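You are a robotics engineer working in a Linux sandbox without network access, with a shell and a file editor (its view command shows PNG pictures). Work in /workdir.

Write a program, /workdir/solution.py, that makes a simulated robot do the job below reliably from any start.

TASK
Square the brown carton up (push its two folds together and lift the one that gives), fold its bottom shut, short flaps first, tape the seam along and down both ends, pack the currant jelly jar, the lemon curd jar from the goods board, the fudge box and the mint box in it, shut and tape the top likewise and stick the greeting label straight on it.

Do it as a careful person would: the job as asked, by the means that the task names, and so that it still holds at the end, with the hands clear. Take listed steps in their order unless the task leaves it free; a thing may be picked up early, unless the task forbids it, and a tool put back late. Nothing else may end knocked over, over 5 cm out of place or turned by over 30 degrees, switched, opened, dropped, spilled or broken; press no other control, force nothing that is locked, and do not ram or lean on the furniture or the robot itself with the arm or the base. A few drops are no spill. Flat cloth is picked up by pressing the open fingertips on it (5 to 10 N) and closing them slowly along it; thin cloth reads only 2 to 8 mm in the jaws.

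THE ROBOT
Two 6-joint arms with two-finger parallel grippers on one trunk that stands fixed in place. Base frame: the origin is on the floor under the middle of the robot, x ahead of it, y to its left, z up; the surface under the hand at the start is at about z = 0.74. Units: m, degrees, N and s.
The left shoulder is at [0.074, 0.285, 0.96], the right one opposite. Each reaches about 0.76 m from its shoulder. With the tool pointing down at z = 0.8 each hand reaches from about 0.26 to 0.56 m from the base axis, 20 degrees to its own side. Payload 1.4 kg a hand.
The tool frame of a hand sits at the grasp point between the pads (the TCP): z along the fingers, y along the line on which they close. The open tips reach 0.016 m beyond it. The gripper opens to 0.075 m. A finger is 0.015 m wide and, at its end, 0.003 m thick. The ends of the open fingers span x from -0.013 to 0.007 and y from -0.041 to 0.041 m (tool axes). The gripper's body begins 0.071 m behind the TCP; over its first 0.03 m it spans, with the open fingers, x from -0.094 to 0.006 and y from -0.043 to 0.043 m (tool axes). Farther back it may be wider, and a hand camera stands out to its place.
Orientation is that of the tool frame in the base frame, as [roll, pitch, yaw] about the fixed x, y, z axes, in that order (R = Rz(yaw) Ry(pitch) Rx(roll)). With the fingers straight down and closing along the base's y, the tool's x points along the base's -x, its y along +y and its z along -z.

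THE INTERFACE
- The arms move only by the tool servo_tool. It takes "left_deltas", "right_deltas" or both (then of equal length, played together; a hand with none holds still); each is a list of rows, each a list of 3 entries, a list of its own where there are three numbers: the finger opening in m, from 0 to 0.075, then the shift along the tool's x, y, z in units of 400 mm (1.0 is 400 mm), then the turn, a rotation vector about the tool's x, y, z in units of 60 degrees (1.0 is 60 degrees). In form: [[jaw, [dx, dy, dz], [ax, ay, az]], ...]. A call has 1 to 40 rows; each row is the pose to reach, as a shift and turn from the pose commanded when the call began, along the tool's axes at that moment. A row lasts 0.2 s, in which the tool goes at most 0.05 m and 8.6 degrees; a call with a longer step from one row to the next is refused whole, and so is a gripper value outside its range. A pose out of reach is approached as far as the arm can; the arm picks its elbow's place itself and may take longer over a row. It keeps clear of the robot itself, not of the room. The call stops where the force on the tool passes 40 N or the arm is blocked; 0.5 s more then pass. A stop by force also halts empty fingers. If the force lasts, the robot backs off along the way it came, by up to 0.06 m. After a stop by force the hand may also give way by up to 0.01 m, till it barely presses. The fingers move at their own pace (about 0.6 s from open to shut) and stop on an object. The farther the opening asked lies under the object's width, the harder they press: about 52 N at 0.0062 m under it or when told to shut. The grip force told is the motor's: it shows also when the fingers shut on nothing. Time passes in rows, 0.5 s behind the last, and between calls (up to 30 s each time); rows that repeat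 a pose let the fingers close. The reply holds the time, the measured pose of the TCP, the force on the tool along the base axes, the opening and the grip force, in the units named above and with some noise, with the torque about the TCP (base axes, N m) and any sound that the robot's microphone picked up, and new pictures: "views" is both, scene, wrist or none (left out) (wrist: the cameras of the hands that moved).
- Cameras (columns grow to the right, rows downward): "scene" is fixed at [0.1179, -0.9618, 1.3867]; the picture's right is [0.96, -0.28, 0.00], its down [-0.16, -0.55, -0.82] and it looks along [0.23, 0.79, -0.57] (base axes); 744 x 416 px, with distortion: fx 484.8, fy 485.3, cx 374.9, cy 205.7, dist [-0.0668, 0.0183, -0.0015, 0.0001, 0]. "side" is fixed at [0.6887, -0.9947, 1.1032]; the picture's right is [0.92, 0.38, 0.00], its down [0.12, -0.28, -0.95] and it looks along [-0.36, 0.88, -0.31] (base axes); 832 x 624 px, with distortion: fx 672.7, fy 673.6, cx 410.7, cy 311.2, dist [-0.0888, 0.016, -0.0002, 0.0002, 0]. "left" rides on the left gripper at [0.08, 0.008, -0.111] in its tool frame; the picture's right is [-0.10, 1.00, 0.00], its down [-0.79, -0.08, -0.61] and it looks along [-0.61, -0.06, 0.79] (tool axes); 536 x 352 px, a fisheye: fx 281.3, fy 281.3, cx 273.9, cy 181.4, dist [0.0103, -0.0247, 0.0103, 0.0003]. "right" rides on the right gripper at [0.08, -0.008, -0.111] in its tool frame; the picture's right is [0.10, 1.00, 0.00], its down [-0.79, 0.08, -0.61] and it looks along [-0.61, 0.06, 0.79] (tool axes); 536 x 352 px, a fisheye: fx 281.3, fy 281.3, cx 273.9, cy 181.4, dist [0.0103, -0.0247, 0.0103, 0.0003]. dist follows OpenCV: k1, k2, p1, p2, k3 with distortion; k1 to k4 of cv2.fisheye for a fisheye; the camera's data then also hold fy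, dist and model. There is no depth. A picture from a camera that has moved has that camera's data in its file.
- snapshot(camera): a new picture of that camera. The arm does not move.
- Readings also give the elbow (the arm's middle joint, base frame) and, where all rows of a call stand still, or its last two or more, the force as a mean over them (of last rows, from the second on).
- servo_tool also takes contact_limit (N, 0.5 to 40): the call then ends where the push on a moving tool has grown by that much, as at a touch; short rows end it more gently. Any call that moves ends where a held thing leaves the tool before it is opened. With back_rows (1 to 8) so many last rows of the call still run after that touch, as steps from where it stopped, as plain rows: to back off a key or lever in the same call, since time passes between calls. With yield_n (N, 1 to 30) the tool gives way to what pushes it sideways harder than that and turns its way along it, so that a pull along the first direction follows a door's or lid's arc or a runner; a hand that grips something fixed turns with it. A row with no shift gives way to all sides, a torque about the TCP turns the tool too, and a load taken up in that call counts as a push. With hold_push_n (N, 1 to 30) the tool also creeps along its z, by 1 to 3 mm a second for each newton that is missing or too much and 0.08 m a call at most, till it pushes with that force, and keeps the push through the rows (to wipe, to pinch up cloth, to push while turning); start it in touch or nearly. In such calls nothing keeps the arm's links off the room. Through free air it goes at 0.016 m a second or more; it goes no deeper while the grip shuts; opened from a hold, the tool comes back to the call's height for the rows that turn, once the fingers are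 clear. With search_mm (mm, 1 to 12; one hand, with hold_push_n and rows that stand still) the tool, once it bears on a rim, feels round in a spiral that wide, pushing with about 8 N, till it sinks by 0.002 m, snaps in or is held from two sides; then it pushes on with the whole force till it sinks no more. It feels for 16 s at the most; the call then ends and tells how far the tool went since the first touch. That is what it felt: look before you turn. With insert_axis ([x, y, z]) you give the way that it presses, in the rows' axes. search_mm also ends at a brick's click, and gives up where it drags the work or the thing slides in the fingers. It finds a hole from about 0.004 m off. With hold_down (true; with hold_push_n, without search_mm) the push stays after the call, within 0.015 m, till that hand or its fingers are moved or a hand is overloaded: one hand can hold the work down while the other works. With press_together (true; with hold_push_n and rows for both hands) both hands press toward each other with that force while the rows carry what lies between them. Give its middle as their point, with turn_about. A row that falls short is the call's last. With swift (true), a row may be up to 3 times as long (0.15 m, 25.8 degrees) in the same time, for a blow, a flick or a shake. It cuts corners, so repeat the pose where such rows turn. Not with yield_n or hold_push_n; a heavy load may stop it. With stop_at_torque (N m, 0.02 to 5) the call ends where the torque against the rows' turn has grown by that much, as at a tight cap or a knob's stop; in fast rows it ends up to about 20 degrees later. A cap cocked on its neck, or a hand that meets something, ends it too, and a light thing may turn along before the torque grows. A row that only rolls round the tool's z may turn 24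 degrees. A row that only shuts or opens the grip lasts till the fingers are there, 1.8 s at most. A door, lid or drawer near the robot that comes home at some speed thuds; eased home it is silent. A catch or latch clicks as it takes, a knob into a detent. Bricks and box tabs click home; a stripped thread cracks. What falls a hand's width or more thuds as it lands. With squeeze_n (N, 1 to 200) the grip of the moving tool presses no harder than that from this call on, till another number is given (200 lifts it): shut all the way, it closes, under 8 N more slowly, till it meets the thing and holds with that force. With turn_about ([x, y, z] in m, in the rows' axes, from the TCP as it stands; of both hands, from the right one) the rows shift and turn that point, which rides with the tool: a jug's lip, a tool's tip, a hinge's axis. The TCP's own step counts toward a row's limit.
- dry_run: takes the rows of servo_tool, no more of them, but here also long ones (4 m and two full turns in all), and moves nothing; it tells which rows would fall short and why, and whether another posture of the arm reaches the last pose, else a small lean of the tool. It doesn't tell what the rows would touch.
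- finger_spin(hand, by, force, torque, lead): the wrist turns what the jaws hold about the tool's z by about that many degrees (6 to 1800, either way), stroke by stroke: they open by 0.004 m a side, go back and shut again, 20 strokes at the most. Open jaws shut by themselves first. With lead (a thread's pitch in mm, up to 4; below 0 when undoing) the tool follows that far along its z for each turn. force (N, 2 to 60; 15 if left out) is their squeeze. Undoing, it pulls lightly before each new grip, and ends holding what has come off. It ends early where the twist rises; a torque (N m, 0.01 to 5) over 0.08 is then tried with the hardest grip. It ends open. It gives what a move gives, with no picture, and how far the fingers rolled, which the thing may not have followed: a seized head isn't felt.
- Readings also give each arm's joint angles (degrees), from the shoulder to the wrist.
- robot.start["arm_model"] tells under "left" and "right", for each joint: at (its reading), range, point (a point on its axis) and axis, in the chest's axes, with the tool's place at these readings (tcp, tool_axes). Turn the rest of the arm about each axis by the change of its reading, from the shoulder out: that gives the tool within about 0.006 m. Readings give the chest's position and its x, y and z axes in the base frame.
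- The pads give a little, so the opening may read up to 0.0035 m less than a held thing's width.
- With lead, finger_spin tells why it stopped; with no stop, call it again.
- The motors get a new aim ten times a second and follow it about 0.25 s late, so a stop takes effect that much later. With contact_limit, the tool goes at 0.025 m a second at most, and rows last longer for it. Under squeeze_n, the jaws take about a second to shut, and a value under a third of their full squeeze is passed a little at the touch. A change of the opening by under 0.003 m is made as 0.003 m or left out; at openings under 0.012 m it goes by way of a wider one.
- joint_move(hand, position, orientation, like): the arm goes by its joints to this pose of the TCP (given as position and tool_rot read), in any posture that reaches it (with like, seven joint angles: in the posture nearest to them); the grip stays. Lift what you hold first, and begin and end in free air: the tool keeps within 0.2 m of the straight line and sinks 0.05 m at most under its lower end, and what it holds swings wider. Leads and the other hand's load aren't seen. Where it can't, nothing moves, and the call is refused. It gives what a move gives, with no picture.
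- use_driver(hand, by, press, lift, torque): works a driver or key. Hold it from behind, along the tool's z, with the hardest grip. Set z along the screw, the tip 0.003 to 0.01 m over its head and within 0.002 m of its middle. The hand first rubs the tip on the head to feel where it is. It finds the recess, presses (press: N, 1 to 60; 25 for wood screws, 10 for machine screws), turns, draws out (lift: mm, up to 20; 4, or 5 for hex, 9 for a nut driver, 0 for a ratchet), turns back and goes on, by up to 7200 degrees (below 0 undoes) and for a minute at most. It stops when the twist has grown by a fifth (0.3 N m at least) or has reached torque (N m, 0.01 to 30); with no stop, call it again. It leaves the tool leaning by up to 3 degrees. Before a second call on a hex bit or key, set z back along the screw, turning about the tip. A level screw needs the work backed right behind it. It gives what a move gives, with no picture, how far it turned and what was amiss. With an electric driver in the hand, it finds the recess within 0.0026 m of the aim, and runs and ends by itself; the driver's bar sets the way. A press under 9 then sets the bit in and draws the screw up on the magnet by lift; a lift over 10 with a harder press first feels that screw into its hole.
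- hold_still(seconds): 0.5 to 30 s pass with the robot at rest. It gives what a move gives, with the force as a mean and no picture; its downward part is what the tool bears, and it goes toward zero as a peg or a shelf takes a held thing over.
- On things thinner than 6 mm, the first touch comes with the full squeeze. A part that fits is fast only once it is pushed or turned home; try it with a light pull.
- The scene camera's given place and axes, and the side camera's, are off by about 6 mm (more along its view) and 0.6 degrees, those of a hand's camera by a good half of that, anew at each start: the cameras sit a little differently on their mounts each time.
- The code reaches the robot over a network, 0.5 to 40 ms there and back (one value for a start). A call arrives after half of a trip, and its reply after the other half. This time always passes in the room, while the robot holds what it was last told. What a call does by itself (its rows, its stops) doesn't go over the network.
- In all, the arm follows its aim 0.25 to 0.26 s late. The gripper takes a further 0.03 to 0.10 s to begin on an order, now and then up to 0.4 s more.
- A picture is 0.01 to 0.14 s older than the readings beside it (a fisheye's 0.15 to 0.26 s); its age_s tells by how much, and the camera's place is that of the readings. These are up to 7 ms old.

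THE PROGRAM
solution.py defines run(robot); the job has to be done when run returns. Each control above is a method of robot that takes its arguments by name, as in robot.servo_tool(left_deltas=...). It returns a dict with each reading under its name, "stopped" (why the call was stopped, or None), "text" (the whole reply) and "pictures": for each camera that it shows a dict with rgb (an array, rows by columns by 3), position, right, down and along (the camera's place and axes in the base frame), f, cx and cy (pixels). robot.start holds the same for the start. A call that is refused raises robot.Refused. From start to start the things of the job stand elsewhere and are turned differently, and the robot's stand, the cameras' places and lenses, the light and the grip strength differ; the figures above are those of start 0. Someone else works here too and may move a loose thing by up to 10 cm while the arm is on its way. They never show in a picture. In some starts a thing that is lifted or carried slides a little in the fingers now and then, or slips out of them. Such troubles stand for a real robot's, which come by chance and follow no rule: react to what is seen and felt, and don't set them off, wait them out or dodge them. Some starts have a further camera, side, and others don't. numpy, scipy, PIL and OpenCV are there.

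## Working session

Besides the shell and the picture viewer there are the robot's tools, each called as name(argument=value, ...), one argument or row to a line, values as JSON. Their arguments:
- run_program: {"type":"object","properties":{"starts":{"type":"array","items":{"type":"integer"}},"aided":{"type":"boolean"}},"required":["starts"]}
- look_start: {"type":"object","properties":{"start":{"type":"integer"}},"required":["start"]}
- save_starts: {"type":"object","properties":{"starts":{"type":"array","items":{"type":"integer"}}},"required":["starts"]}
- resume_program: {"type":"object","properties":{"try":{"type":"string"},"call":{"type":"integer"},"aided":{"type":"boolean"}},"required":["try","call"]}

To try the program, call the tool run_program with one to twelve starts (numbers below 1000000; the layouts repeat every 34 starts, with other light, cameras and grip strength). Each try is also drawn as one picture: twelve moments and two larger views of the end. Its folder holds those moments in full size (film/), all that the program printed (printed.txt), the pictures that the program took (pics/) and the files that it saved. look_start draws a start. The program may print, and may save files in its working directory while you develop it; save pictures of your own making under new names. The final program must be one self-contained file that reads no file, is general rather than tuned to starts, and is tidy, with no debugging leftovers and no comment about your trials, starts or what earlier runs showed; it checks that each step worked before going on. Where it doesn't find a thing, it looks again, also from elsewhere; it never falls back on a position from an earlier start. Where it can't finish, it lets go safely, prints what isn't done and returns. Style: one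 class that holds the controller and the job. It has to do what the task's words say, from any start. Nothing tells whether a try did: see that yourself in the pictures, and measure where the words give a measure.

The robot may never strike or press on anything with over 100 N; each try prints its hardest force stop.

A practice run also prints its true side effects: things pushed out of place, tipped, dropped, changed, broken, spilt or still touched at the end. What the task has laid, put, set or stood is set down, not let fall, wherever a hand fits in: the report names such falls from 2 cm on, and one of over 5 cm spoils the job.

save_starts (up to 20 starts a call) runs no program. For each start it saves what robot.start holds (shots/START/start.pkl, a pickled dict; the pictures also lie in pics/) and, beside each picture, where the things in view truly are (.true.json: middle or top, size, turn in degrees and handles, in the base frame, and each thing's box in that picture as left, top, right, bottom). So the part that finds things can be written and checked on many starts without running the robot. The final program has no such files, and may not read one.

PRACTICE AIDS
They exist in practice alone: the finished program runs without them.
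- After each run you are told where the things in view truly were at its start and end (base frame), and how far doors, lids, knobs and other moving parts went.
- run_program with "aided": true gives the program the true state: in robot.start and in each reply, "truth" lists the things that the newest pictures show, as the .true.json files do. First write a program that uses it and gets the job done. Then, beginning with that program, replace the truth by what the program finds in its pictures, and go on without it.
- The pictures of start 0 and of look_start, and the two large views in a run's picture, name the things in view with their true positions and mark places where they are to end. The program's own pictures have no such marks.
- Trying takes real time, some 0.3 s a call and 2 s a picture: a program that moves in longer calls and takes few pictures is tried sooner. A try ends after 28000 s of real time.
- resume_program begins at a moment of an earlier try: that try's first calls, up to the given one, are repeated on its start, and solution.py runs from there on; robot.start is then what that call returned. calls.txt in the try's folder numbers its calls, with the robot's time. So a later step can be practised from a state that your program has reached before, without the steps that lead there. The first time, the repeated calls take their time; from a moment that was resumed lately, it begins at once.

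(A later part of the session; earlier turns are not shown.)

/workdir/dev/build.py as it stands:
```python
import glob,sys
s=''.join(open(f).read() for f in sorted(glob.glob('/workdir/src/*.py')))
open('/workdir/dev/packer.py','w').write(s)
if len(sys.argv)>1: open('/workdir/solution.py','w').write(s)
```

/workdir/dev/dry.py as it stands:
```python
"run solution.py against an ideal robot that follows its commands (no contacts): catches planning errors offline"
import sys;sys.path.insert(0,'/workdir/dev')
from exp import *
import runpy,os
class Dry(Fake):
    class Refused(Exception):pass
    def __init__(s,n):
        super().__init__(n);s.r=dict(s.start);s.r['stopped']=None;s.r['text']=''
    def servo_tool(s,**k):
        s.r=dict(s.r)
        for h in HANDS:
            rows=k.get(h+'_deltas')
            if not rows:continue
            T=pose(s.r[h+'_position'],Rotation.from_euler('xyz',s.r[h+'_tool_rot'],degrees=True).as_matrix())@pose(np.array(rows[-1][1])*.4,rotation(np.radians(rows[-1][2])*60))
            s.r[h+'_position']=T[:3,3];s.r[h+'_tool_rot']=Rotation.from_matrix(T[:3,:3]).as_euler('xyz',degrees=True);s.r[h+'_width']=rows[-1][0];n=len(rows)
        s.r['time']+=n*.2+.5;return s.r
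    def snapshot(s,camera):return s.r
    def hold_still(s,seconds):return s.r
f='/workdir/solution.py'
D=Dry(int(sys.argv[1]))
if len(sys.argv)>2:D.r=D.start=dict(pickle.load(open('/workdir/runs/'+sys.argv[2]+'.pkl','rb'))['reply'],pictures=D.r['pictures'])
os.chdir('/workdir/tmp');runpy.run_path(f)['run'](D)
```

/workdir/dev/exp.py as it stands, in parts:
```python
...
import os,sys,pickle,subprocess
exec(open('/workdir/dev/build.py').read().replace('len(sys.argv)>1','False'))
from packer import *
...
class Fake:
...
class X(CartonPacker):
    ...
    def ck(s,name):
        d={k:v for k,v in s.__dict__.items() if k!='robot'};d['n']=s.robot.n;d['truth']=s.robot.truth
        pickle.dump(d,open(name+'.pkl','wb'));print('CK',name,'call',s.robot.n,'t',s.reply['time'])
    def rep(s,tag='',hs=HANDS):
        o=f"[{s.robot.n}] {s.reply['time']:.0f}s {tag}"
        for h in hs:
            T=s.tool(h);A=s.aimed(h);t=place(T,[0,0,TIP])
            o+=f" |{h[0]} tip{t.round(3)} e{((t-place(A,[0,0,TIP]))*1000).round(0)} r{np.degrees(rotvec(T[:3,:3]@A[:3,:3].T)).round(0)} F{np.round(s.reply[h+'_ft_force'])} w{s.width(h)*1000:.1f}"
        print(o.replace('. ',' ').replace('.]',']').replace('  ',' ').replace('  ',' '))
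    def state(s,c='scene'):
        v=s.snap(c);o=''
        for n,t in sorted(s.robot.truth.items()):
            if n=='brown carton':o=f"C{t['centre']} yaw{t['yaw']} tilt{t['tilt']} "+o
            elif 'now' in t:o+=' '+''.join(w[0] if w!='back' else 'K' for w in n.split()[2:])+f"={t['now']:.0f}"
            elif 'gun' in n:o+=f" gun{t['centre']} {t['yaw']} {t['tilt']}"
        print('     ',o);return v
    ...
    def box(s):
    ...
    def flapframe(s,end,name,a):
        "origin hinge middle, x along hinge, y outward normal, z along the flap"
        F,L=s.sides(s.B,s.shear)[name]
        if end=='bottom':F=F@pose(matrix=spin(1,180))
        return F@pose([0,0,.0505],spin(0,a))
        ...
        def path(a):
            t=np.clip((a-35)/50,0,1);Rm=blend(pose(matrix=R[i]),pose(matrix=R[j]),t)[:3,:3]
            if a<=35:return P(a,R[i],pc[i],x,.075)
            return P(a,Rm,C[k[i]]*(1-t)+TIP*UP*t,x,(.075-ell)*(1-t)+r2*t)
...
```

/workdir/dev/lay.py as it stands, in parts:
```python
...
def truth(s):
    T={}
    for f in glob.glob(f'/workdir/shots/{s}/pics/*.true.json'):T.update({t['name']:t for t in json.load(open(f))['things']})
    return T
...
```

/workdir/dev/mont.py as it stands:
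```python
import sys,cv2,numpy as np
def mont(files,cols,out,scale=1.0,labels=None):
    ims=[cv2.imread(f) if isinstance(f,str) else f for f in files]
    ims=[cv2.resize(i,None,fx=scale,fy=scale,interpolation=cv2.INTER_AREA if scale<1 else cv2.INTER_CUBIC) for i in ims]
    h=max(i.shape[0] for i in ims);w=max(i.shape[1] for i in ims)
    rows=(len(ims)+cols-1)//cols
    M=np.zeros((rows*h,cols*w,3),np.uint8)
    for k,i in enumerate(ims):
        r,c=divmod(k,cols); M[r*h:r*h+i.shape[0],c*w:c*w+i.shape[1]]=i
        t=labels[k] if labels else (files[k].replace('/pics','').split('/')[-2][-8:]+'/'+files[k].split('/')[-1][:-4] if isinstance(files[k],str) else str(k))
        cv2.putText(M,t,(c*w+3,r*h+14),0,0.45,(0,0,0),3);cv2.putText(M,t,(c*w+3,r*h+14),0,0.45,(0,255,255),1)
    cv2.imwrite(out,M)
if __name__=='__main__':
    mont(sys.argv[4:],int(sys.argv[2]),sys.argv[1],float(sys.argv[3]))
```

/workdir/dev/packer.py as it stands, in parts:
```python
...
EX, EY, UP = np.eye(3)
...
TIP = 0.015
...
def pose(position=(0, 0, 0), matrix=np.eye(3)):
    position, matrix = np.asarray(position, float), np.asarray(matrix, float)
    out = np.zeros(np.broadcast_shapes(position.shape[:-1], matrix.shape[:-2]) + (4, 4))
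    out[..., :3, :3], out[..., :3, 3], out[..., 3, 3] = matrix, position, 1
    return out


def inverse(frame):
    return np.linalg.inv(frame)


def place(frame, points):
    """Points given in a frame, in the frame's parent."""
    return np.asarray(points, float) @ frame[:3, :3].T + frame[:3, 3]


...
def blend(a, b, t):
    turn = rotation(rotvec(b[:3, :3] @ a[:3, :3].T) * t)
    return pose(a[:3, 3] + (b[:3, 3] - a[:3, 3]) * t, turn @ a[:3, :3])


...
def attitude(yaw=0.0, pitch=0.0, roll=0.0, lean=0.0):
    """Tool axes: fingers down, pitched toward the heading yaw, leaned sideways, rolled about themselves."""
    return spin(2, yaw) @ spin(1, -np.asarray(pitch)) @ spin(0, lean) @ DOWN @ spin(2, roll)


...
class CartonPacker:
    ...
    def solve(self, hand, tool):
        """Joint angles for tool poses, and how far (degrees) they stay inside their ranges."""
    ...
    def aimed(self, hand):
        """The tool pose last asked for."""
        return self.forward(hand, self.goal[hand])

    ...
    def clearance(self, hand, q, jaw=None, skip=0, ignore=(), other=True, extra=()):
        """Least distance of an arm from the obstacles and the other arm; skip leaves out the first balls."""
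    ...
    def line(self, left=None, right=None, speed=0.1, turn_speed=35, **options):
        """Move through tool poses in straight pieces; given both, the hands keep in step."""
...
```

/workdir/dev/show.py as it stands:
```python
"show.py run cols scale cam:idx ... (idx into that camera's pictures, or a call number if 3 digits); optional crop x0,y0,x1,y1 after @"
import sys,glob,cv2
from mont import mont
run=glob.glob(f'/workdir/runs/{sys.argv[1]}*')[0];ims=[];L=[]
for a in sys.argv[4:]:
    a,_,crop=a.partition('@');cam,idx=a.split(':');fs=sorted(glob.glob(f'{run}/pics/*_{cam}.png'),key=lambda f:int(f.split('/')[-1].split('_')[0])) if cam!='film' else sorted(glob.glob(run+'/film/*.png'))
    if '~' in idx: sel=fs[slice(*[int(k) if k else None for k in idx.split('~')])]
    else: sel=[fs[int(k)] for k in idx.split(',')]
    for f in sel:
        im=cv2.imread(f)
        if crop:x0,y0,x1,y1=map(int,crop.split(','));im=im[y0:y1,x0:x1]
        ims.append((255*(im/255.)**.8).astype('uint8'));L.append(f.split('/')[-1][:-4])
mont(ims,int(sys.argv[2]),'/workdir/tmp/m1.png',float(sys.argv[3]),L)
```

View /workdir/tmp/m1.png

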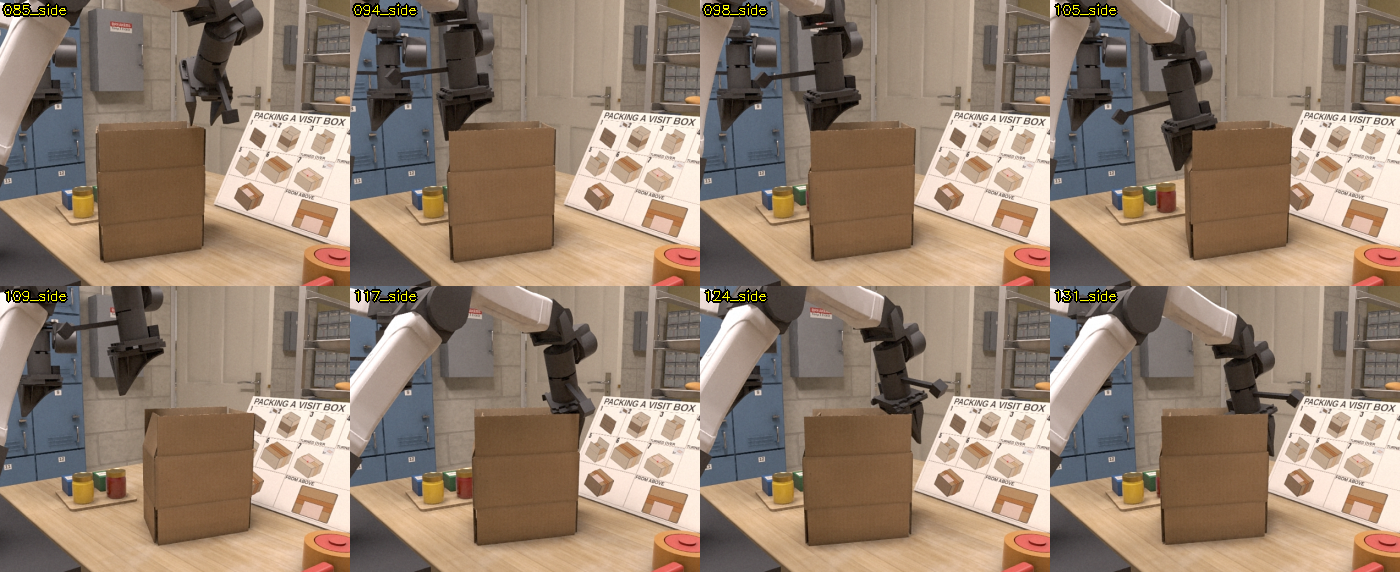

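```bash
cd /workdir
cat > solution.py <<'E'
import sys;sys.path.insert(0,'/workdir/dev')
from exp import *
def run(robot):
    b=X(robot,'038_start3/a60');h='right'
    F=lambda a:b.flapframe('bottom','left',a)
    T0=b.aimed(h);G=inverse(F(55))@T0;sy=np.sign(G[1,1]);tip=place(G,[0,0,TIP]);print(tip,sy)
    jaw=.032;pt=np.array([0,sy*jaw/2,TIP]);inw=-F(0)[:3,1]
    g=np.array(np.meshgrid(np.arange(-180,180,15),np.arange(0,41,10),np.arange(-180,180,15),indexing='ij')).reshape(3,-1);R=attitude(*g);R=R[(R[:,:,1]*sy)@inw<-.85]
    P=lambda a,R,x,r=.055:pose(place(F(a),[x,.002,r])-R@pt,R)
    best=[]
    for x in(tip[0],):
        T=np.stack([P(a,R,x) for a in(80,110,140)],1);q,m=b.solve(h,T);c=b.clearance(h,q,jaw=jaw,skip=8,ignore=['c bottom left']).min(1)*1e3
        v=np.minimum(np.minimum(m.min(1),c),15)-.05*np.degrees(np.abs(q[:,0]-b.goal[h]).max(1));i=v.argmax();print(v[i],m[i],c[i],R[i].round(2))
    R1=R[i];Rm=lambda a:blend(pose(matrix=T0[:3,:3]),pose(matrix=R1),np.clip((a-55)/30,0,1))[:3,:3]
    b.jaw[h]=jaw;b.bearing[h]=pt
    b.line(right=P(57,Rm(55),x),speed=.03,hold=2,push={h:-6*UP+1*inw});b.rep(55,[h]);b.state('side')
    last=57
    for a in(70,90,110,125,140):
        b.line(right=[P(k,Rm(k),x) for k in np.linspace(last,a,4)[1:]],speed=.03,turn_speed=25,hold=1,push={h:6*-F(max(a,80))[:3,1]});b.rep(a,[h]);b.state('side');last=a
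        if a>=90:
            b.state('right')
            last=a-50;b.line(right=[P(k,R1,x) for k in np.linspace(a,last,4)[1:]],speed=.06,hold=1,push={h:[0*UP]*4});b.state('side')
    b.ck('f')
E
python3 dev/dry.py 3 038_start3/a60 2>&1 | grep -v "^      C" | cut -c1-200 | head -14
```

```text
[ 0.015 -0.     0.055] -1.0
-4.547225294727923 [54.5489 60.6256 64.9266] -2.0863751211940977 [[-0.41 -0.77  0.48]
 [-0.84  0.52  0.13]
 [-0.35 -0.35 -0.87]]
[89] 125s 55 |r tip[ 0.507 -0.166 0.942] e[5 3 7] r[ 1 -2 0] F[ 2 -1 6] w32.0
[91] 127s 70 |r tip[ 0.498 -0.159 0.946] e[ 4 5 18] r[ 3 -2 0] F[ 2 -1 6] w32.0
[93] 128s 90 |r tip[ 0.5 -0.156 0.945] e[12 5 32] r[ 4 -5 -1] F[ 2 -1 6] w32.0
[98] 134s 110 |r tip[ 0.516 -0.162 0.931] e[25 0 37] r[ 3 -8 -1] F[ 2 -1 6] w32.0
[103] 139s 125 |r tip[ 0.532 -0.168 0.929] e[36 -3 48] r[ 2 -10 -2] F[ 2 -1 6] w32.0
[108] 144s 140 |r tip[ 0.552 -0.175 0.931] e[47 -5 61] r[ 2 -13 -2] F[ 2 -1 6] w32.0
CK f call 112 t 146.20000000000002
```

resume_program(
  try="038_start3",
  call=88,
  aided=true,
)

```text
start 3: the program ran to its end; ended at 148 s after 24 calls; force stops 0; side effects: visit carton left bottom is still touched; picture: runs/041_start3/film.png
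truly, at the start (base frame, m): brown carton middle [0.469, -0.156, 0.742], turned -86.0 degrees; currant jelly jar middle [0.5, 0.061, 0.784], turned 170.0 degrees; brown carton inside top [0.425, -0.159, 0.818], turned -86.0 degrees; lemon curd jar middle [0.411, 0.077, 0.784], turned 170.0 degrees; fudge box middle [0.516, 0.155, 0.769], turned 170.0 degrees; mint box middle [0.427, 0.17, 0.769], turned 170.0 degrees; greeting label middle [0.71, 0.081, 0.815], turned -79.0 degrees; brown carton left bottom flap middle [0.382, -0.132, 0.748], turned to 0.0 degrees (shut 90.0, open 0.0); brown carton front bottom flap middle [0.38, -0.162, 0.742], turned to 0.0 degrees (shut 90.0, open 0.0); brown carton left wall middle [0.467, -0.126, 0.748], turned to 2.0 degrees (shut 90.0, open 0.0); brown carton back bottom flap middle [0.391, -0.312, 0.751], turned to 0.0 degrees (shut 90.0, open 0.0); brown carton right bottom flap middle [0.397, -0.341, 0.744], turned to -0.0 degrees (shut 90.0, open 0.0); brown carton left top flap middle [0.552, -0.12, 0.748], turned to 0.0 degrees (shut 90.0, open 0.0); goods board middle [0.463, 0.115, 0.744], turned 170.0 degrees; brown carton back wall middle [0.479, -0.305, 0.751], turned to 178.0 degrees (shut 90.0, open 0.0); brown carton front top flap middle [0.558, -0.15, 0.742], turned to 0.0 degrees (shut 90.0, open 0.0)
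truly, at the end (base frame, m): brown carton middle [0.51, -0.069, 0.866], turned 145.0 degrees; currant jelly jar middle [0.5, 0.061, 0.784], turned 170.0 degrees; brown carton inside top [0.467, -0.132, 0.911], turned 145.0 degrees; lemon curd jar middle [0.411, 0.077, 0.784], turned 170.0 degrees; fudge box middle [0.516, 0.155, 0.769], turned 170.0 degrees; mint box middle [0.427, 0.17, 0.769], turned 170.0 degrees; greeting label middle [0.71, 0.081, 0.815], turned -79.0 degrees; brown carton left bottom flap middle [0.522, -0.168, 0.92], turned to 80.5 degrees (shut 90.0, open 0.0); brown carton back bottom flap middle [0.417, -0.192, 0.955], turned to -1.3 degrees (shut 90.0, open 0.0); brown carton left wall middle [0.552, -0.191, 0.866], turned to 87.3 degrees (shut 90.0, open 0.0); brown carton front bottom flap middle [0.511, -0.068, 0.955], turned to -1.4 degrees (shut 90.0, open 0.0); brown carton back wall middle [0.417, -0.192, 0.866], turned to 92.7 degrees (shut 90.0, open 0.0); brown carton right bottom flap middle [0.377, -0.07, 0.951], turned to 1.3 degrees (shut 90.0, open 0.0); brown carton right wall middle [0.376, -0.07, 0.866], turned to 87.3 degrees (shut 90.0, open 0.0); brown carton left top flap middle [0.552, -0.191, 0.781], turned to 0.0 degrees (shut 90.0, open 0.0); brown carton back top flap middle [0.417, -0.191, 0.778], turned to 0.5 degrees (shut 90.0, open 0.0)
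truly, parts that move: brown carton left bottom flap turns from 90 (shut) to 0 (open) degrees: 0 at the start, 0 to 113.7 on the way, 80.5 at the end; brown carton front bottom flap turns from 90 (shut) to 0 (open) degrees: 0 at the start, -7.9 to 0 on the way, -1.4 at the end; brown carton left wall turns from 90 (shut) to 0 (open) degrees: 2 at the start, 2 to 87.5 on the way, 87.3 at the end; brown carton back bottom flap turns from 90 (shut) to 0 (open) degrees: 0 at the start, -3.7 to 0 on the way, -1.3 at the end; brown carton right bottom flap turns from 90 (shut) to 0 (open) degrees: -0 at the start, -0 to 1.3 on the way, 1.3 at the end; brown carton left top flap turns from 90 (shut) to 0 (open) degrees: 0 at the start, 0 to 0 on the way, 0 at the end; brown carton back wall turns from 90 (shut) to 0 (open) degrees: 178 at the start, 92.5 to 178 on the way, 92.7 at the end; brown carton front top flap turns from 90 (shut) to 0 (open) degrees: 0 at the start, 0 to 1.1 on the way, 0.9 at the end
[ 0.015 -0.     0.055] -1.0
-4.547225294727923 [54.5489 60.6256 64.9266] -2.0863751211940977 [[-0.41 -0.77  0.48]
 [-0.84  0.52  0.13]
 [-0.35 -0.35 -0.87]]
[89] 125s 55 |r tip[ 0.499 -0.172 0.932] e[-3 -3 -3] r[-0 1 -0] F[ 1 -2 7] w32.2
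      C[0.486, -0.078, 0.866] yaw159.0 tilt90  Kbf=-1 Ktf=1 Kw=95 fbf=-3 ftf=1 lbf=56 ltf=0 lw=85 rbf=1 rw=85
[91] 127s 70 |r tip[ 0.497 -0.169 0.935] e[ 4 -4 8] r[-1 -2 -1] F[-1 -2 6] w32.2
      C[0.486, -0.078, 0.866] yaw159.0 tilt90  Kbf=-1 Ktf=0 Kw=95 fbf=-3 ftf=1 lbf=56 ltf=0 lw=85 rbf=1 rw=85
[93] 129s 90 |r tip[ 0.489 -0.165 0.907] e[ 0 -4 -6] r[-1 0 -0] F[-1 -1 3] w31.8
      C[0.487, -0.074, 0.866] yaw156.0 tilt90  Kbf=-1 Ktf=0 Kw=92 fbf=-2 ftf=1 lbf=96 ltf=0 lw=88 rbf=1 rw=88
      C[0.487, -0.074, 0.866] yaw156.0 tilt90  Kbf=-1 Ktf=0 Kw=92 fbf=-2 ftf=1 lbf=96 ltf=0 lw=88 rbf=1 rw=88
      C[0.488, -0.073, 0.866] yaw157.0 tilt90  Kbf=-1 Ktf=0 Kw=94 fbf=-1 ftf=1 lbf=49 ltf=0 lw=86 rbf=1 rw=86
[98] 135s 110 |r tip[ 0.495 -0.167 0.893] e[ 4 -5 -1] r[-1 -1 -0] F[-1 0 5] w31.7
      C[0.487, -0.072, 0.866] yaw156.0 tilt90  Kbf=-1 Ktf=0 Kw=93 fbf=-2 ftf=1 lbf=114 ltf=0 lw=87 rbf=1 rw=87
      C[0.487, -0.072, 0.866] yaw156.0 tilt90  Kbf=-1 Ktf=0 Kw=93 fbf=-2 ftf=1 lbf=114 ltf=0 lw=87 rbf=1 rw=87
      C[0.487, -0.071, 0.866] yaw156.0 tilt90  Kbf=-1 Ktf=0 Kw=93 fbf=-2 ftf=1 lbf=58 ltf=0 lw=87 rbf=1 rw=87
[103] 141s 125 |r tip[ 0.514 -0.173 0.904] e[17 -8 23] r[-1 -5 -0] F[-2 2 11] w32.4
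      C[0.504, -0.077, 0.878] yaw155.0 tilt90  Kbf=-1 Ktf=-0 Kw=93 fbf=-1 lbf=101 ltf=0 lw=87 rbf=1 rw=87
      C[0.504, -0.077, 0.878] yaw155.0 tilt90  Kbf=-1 Ktf=-0 Kw=93 fbf=-1 lbf=101 ltf=0 lw=87 rbf=1 rw=87
      C[0.488, -0.069, 0.866] yaw155.0 tilt90  Kbf=-1 Ktf=-0 Kw=93 fbf=-1 lbf=69 ltf=0 lw=87 rbf=1 rw=87
[108] 146s 140 |r tip[ 0.527 -0.177 0.904] e[23 -7 34] r[-2 -7 -1] F[-5 1 12] w31.4
      C[0.533, -0.08, 0.88] yaw146.0 tilt90  Kbf=-4 Ktf=0 Kw=93 fbf=-1 ftf=1 lbf=99 ltf=0 lw=87 rbf=1 rw=87
      C[0.533, -0.08, 0.88] yaw146.0 tilt90  Kbf=-4 Ktf=0 Kw=93 fbf=-1 ftf=1 lbf=99 ltf=0 lw=87 rbf=1 rw=87
      C[0.51, -0.069, 0.866] yaw145.0 tilt90  Kbf=-1 Ktf=0 Kw=93 fbf=-1 lbf=80 ltf=0 lw=87 rbf=1 rw=87
CK f call 112 t 147.9
```

```bash
cd /workdir/dev; head -9 ../runs/041_start3/printed.txt | cut -c1-200; rm -f ../tmp/m1.png; python3 show.py 041 4 0.55 side:-10,-9,-8,-6,-2,-1@100,0,736,520 right:-4,-1
```

```text
[ 0.015 -0.     0.055] -1.0
-4.547225294727923 [54.5489 60.6256 64.9266] -2.0863751211940977 [[-0.41 -0.77  0.48]
 [-0.84  0.52  0.13]
 [-0.35 -0.35 -0.87]]
[89] 125s 55 |r tip[ 0.499 -0.172 0.932] e[-3 -3 -3] r[-0 1 -0] F[ 1 -2 7] w32.2
      C[0.486, -0.078, 0.866] yaw159.0 tilt90  Kbf=-1 Ktf=1 Kw=95 fbf=-3 ftf=1 lbf=56 ltf=0 lw=85 rbf=1 rw=85
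[91] 127s 70 |r tip[ 0.497 -0.169 0.935] e[ 4 -4 8] r[-1 -2 -1] F[-1 -2 6] w32.2
      C[0.486, -0.078, 0.866] yaw159.0 tilt90  Kbf=-1 Ktf=0 Kw=95 fbf=-3 ftf=1 lbf=56 ltf=0 lw=85 rbf=1 rw=85
[93] 129s 90 |r tip[ 0.489 -0.165 0.907] e[ 0 -4 -6] r[-1 0 -0] F[-1 -1 3] w31.8
```

View /workdir/tmp/m1.png

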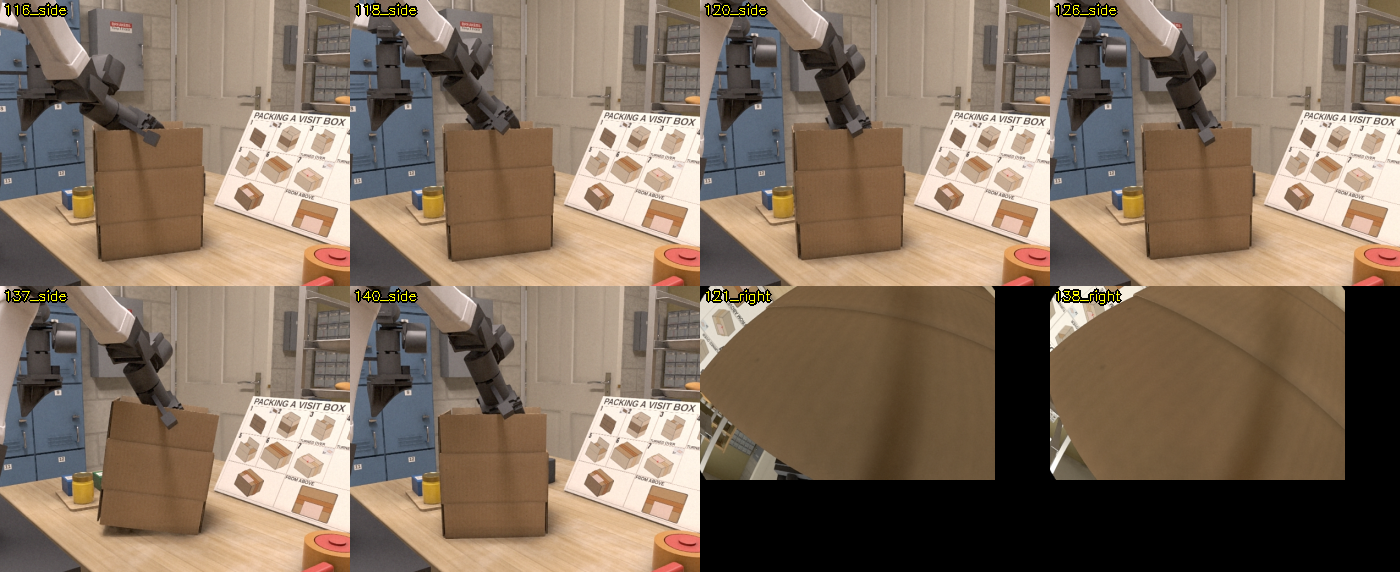

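```bash
cd /workdir && python3 - <<'E'
s=open('solution.py').read()
a=s.index("    last=57")
s=s[:a]+'''    last=57
    for a,wait in((90,0),(90,20),(115,0),(115,20),(135,0),(135,20)):
        b.line(right=[P(k,Rm(k) if last==57 else R1,x,.06 if k<100 else .05) for k in np.linspace(last,a,6)[1:]],speed=.04,turn_speed=25,hold=1,push={h:[-6*UP]*4});b.rep(a,[h])
        if wait:b.robot.hold_still(seconds=wait)
        b.state('side')
        last=35;b.line(right=[P(k,R1,x,.06) for k in np.linspace(a,last,6)[1:]],speed=.06,hold=1,push={h:[0*UP]*4});b.state('side')
    b.ck('f')
'''
open('solution.py','w').write(s)
E
python3 dev/dry.py 3 038_start3/a60 2>&1 | grep -v "^      C" | cut -c1-200 | tail -3
```

```text
[109] 150s 135 |r tip[ 0.52 -0.164 0.907] e[15 6 30] r[ 3 -5 -0] F[ 2 -1 6] w32.0
[113] 157s 135 |r tip[ 0.52 -0.164 0.907] e[15 6 30] r[ 3 -5 -0] F[ 2 -1 6] w32.0
CK f call 117 t 159.2999999999999
```

resume_program(
  try="038_start3",
  call=88,
  aided=true,
)

```text
start 3: the program ran to its end; ended at 223 s after 29 calls; force stops 0; side effects: none; picture: runs/042_start3/film.png
truly, at the start (base frame, m): brown carton middle [0.469, -0.156, 0.742], turned -86.0 degrees; currant jelly jar middle [0.5, 0.061, 0.784], turned 170.0 degrees; brown carton inside top [0.425, -0.159, 0.818], turned -86.0 degrees; lemon curd jar middle [0.411, 0.077, 0.784], turned 170.0 degrees; fudge box middle [0.516, 0.155, 0.769], turned 170.0 degrees; mint box middle [0.427, 0.17, 0.769], turned 170.0 degrees; greeting label middle [0.71, 0.081, 0.815], turned -79.0 degrees; brown carton left bottom flap middle [0.382, -0.132, 0.748], turned to 0.0 degrees (shut 90.0, open 0.0); brown carton front bottom flap middle [0.38, -0.162, 0.742], turned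 to 0.0 degrees (shut 90.0, open 0.0); brown carton left wall middle [0.467, -0.126, 0.748], turned to 2.0 degrees (shut 90.0, open 0.0); brown carton back bottom flap middle [0.391, -0.312, 0.751], turned to 0.0 degrees (shut 90.0, open 0.0); brown carton right bottom flap middle [0.397, -0.341, 0.744], turned to -0.0 degrees (shut 90.0, open 0.0); brown carton left top flap middle [0.552, -0.12, 0.748], turned to 0.0 degrees (shut 90.0, open 0.0); goods board middle [0.463, 0.115, 0.744], turned 170.0 degrees; brown carton back wall middle [0.479, -0.305, 0.751], turned to 178.0 degrees (shut 90.0, open 0.0); brown carton front top flap middle [0.558, -0.15, 0.742], turned to 0.0 degrees (shut 90.0, open 0.0)
truly, at the end (base frame, m): brown carton middle [0.495, -0.062, 0.866], turned 159.0 degrees; currant jelly jar middle [0.5, 0.061, 0.784], turned 170.0 degrees; brown carton inside top [0.468, -0.134, 0.911], turned 159.0 degrees; lemon curd jar middle [0.411, 0.077, 0.784], turned 170.0 degrees; fudge box middle [0.516, 0.155, 0.769], turned 170.0 degrees; mint box middle [0.427, 0.17, 0.769], turned 170.0 degrees; greeting label middle [0.71, 0.081, 0.815], turned -79.0 degrees; brown carton left bottom flap middle [0.531, -0.156, 0.924], turned to 74.2 degrees (shut 90.0, open 0.0); brown carton back bottom flap middle [0.434, -0.203, 0.955], turned to 0.7 degrees (shut 90.0, open 0.0); brown carton front bottom flap middle [0.496, -0.061, 0.955], turned to -1.3 degrees (shut 90.0, open 0.0); brown carton left wall middle [0.564, -0.171, 0.866], turned to 87.3 degrees (shut 90.0, open 0.0); brown carton back wall middle [0.434, -0.203, 0.866], turned to 92.7 degrees (shut 90.0, open 0.0); brown carton right bottom flap middle [0.366, -0.094, 0.951], turned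 to 1.2 degrees (shut 90.0, open 0.0); brown carton right wall middle [0.365, -0.094, 0.866], turned to 87.3 degrees (shut 90.0, open 0.0); brown carton left top flap middle [0.564, -0.171, 0.781], turned to 0.0 degrees (shut 90.0, open 0.0); brown carton back top flap middle [0.434, -0.203, 0.778], turned to 0.1 degrees (shut 90.0, open 0.0)
truly, parts that move: brown carton left bottom flap turns from 90 (shut) to 0 (open) degrees: 0 at the start, 0 to 126.5 on the way, 74.2 at the end; brown carton front bottom flap turns from 90 (shut) to 0 (open) degrees: 0 at the start, -7.9 to 0 on the way, -1.3 at the end; brown carton left wall turns from 90 (shut) to 0 (open) degrees: 2 at the start, 2 to 87.4 on the way, 87.3 at the end; brown carton back bottom flap turns from 90 (shut) to 0 (open) degrees: 0 at the start, -0.9 to 0.7 on the way, 0.7 at the end; brown carton right bottom flap turns from 90 (shut) to 0 (open) degrees: -0 at the start, -0 to 1.3 on the way, 1.2 at the end; brown carton left top flap turns from 90 (shut) to 0 (open) degrees: 0 at the start, 0 to 0 on the way, 0 at the end; brown carton back wall turns from 90 (shut) to 0 (open) degrees: 178 at the start, 92.6 to 178 on the way, 92.7 at the end; brown carton front top flap turns from 90 (shut) to 0 (open) degrees: 0 at the start, 0 to 1.2 on the way, 1.1 at the end
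[ 0.015 -0.     0.055] -1.0
-4.547225294727923 [54.5489 60.6256 64.9266] -2.0863751211940977 [[-0.41 -0.77  0.48]
 [-0.84  0.52  0.13]
 [-0.35 -0.35 -0.87]]
[89] 125s 55 |r tip[ 0.499 -0.173 0.932] e[-2 -3 -3] r[-0 1 -0] F[ 0 -2 7] w32.2
      C[0.487, -0.079, 0.866] yaw159.0 tilt90  Kbf=-1 Ktf=1 Kw=95 fbf=-3 ftf=0 lbf=56 ltf=0 lw=85 rbf=1 rw=85
[91] 128s 90 |r tip[ 0.484 -0.163 0.908] e[-0 -4 -5] r[-1 0 -0] F[-0 -1 3] w31.8
      C[0.48, -0.073, 0.866] yaw158.0 tilt90  Kbf=-1 Ktf=0 Kw=93 fbf=-2 ftf=1 lbf=96 ltf=0 lw=87 rbf=1 rw=87
      C[0.482, -0.072, 0.866] yaw158.0 tilt90  Kbf=-1 Ktf=0 Kw=94 fbf=-1 ftf=1 lbf=47 ltf=0 lw=86 rbf=1 rw=86
[95] 133s 90 |r tip[ 0.479 -0.165 0.907] e[-6 -7 -5] r[-1 1 -1] F[ 0 -2 4] w31.8
      C[0.478, -0.07, 0.866] yaw158.0 tilt90  Kbf=-1 Ktf=0 Kw=93 fbf=-2 ftf=1 lbf=97 ltf=0 lw=87 rbf=1 rw=87
      C[0.486, -0.071, 0.866] yaw158.0 tilt90  Kbf=-1 Ktf=0 Kw=94 fbf=-1 ftf=1 lbf=51 ltf=0 lw=86 rbf=1 rw=86
[100] 159s 115 |r tip[ 0.484 -0.169 0.882] e[-12 -4 -10] r[-1 3 -0] F[-4 -1 4] w31.6
      C[0.479, -0.067, 0.866] yaw157.0 tilt90  Kbf=-1 Ktf=0 Kw=93 fbf=-2 ftf=1 lbf=126 ltf=0 lw=87 rbf=1 rw=87
      C[0.492, -0.07, 0.866] yaw158.0 tilt90  Kbf=-1 Ktf=0 Kw=94 fbf=-1 lbf=61 ltf=0 lw=86 rbf=1 rw=86
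[104] 166s 115 |r tip[ 0.476 -0.168 0.879] e[-20 -3 -13] r[-1 4 0] F[-5 1 4] w31.4
      C[0.483, -0.068, 0.866] yaw157.0 tilt90  Kbf=-0 Ktf=0 Kw=93 fbf=-1 ftf=1 lbf=123 ltf=0 lw=87 rbf=1 rw=87
      C[0.49, -0.067, 0.866] yaw158.0 tilt90  Kbf=-0 Ktf=-0 Kw=93 fbf=-1 lbf=73 ltf=0 lw=87 rbf=1 rw=87
[109] 193s 135 |r tip[ 0.48 -0.17 0.875] e[-25 -1 -2] r[-1 4 0] F[-7 1 12] w31.4
      C[0.487, -0.067, 0.866] yaw158.0 tilt90  Kbf=-0 Ktf=0 Kw=93 fbf=-1 lbf=125 ltf=0 lw=87 rbf=1 rw=87
      C[0.492, -0.065, 0.866] yaw159.0 tilt90  Kbf=0 Ktf=-0 Kw=93 fbf=-1 lbf=74 ltf=0 lw=87 rbf=1 rw=87
[113] 199s 135 |r tip[ 0.479 -0.171 0.874] e[-25 -1 -3] r[-1 4 0] F[-6 1 11] w31.4
      C[0.491, -0.065, 0.866] yaw158.0 tilt90  Kbf=0 Ktf=0 Kw=93 fbf=-1 lbf=124 ltf=0 lw=87 rbf=1 rw=87
      C[0.495, -0.062, 0.866] yaw159.0 tilt90  Kbf=1 Ktf=0 Kw=93 fbf=-1 lbf=74 ltf=0 lw=87 rbf=1 rw=87
CK f call 117 t 222.7
```

```bash
cd /workdir
cat > tmp/a.py <<'E'
import sys;sys.path.insert(0,'/workdir/dev')
from exp import *
b=X(Fake(3),'042_start3/f');B=b.box()
for k,t in b.robot.truth.items():
    if 'carton' in k:
        print(k,t['size'],'c',place(inverse(B),t['centre']).round(4),'piv',place(inverse(B),t['pivot']).round(4) if 'pivot' in t else '',{a:v for a,v in t.items() if a not in('size','centre','pivot','name','box','axis')})
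E
python3 tmp/a.py
```

```text
box [ 0.465 -0.133  0.866] x [-0.93  0.36 -0.01] z [ 0.01 -0.01 -1.  ] shear 2.7 res 0.0043
brown carton [0.21, 0.101, 0.004] c [-0.0027  0.0771 -0.0008] piv  {'yaw': 159.0, 'tilt': 90, 'foot_top_z': [0.816, 0.917]}Traceback (most recent call last):
  File "/workdir/tmp/a.py", line 6, in <module>
    print(k,t['size'],'c',place(inverse(B),t['centre']).round(4),'piv',place(inverse(B),t['pivot']).round(4) if 'pivot' in t else '',{a:v for a,v in t.items() if a not in('size','centre','pivot','name','box','axis')})
                                           ~^^^^^^^^^^
KeyError: 'centre'
```

```bash
cd /workdir && cat > tmp/a.py <<'E'
import sys;sys.path.insert(0,'/workdir/dev')
from exp import *
b=X(Fake(3),'042_start3/f');B=b.box()
for k,t in b.robot.truth.items():
    if 'carton' in k and 'centre' in t:
        print(k[13:],t['size'],'c',place(inverse(B),t['centre']).round(4),'piv',place(inverse(B),t['pivot']).round(4) if 'pivot' in t else '',t.get('now'))
    elif 'carton' in k:print(t)
E
python3 tmp/a.py
```

```text
box [ 0.465 -0.133  0.866] x [-0.93  0.36 -0.01] z [ 0.01 -0.01 -1.  ] shear 2.7 res 0.0043
 [0.21, 0.101, 0.004] c [-0.0027  0.0771 -0.0008] piv  None
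{'name': 'brown carton inside', 'top': [0.468, -0.134, 0.911], 'size': [0.198, 0.138], 'yaw': 159.0}Traceback (most recent call last):
  File "/workdir/tmp/a.py", line 6, in <module>
    print(k[13:],t['size'],'c',place(inverse(B),t['centre']).round(4),'piv',place(inverse(B),t['pivot']).round(4) if 'pivot' in t else '',t.get('now'))
                 ~^^^^^^^^
KeyError: 'size'
```

```bash
cd /workdir && sed -i "s/t\['size'\],'c'/t.get('size'),'c'/" tmp/a.py && python3 tmp/a.py
```

```text
box [ 0.465 -0.133  0.866] x [-0.93  0.36 -0.01] z [ 0.01 -0.01 -1.  ] shear 2.7 res 0.0043
 [0.21, 0.101, 0.004] c [-0.0027  0.0771 -0.0008] piv  None
{'name': 'brown carton inside', 'top': [0.468, -0.134, 0.911], 'size': [0.198, 0.138], 'yaw': 159.0}
left bottom flap None c [-0.0706  0.0019 -0.0576] piv [-0.1067 -0.0002 -0.0462] 74.2
back bottom flap None c [ 0.0027 -0.077  -0.0889] piv [ 0.0031 -0.0767 -0.0509] 0.7
front bottom flap None c [-0.0042  0.0778 -0.0898] piv [-0.0032  0.0767 -0.0518] -1.3
left wall None c [-0.1062  0.0001  0.0008] piv [-0.1007 -0.0749  0.0012] 87.3
back wall None c [ 0.0037 -0.0764  0.0001] piv [ 0.1092 -0.0752 -0.0011] 92.7
right bottom flap None c [ 0.1053  0.0004 -0.0865] piv [ 0.1067  0.0002 -0.0485] 1.2
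right wall None c [ 0.1072  0.0005 -0.0015] piv [ 0.1017  0.0755 -0.0019] 87.3
left top flap None c [-0.1052  0.0006  0.0858] piv [-0.1057  0.0004  0.0468] 0.0
back top flap None c [ 0.0046 -0.0759  0.0881] piv [ 0.0042 -0.0761  0.0501] 0.1
```

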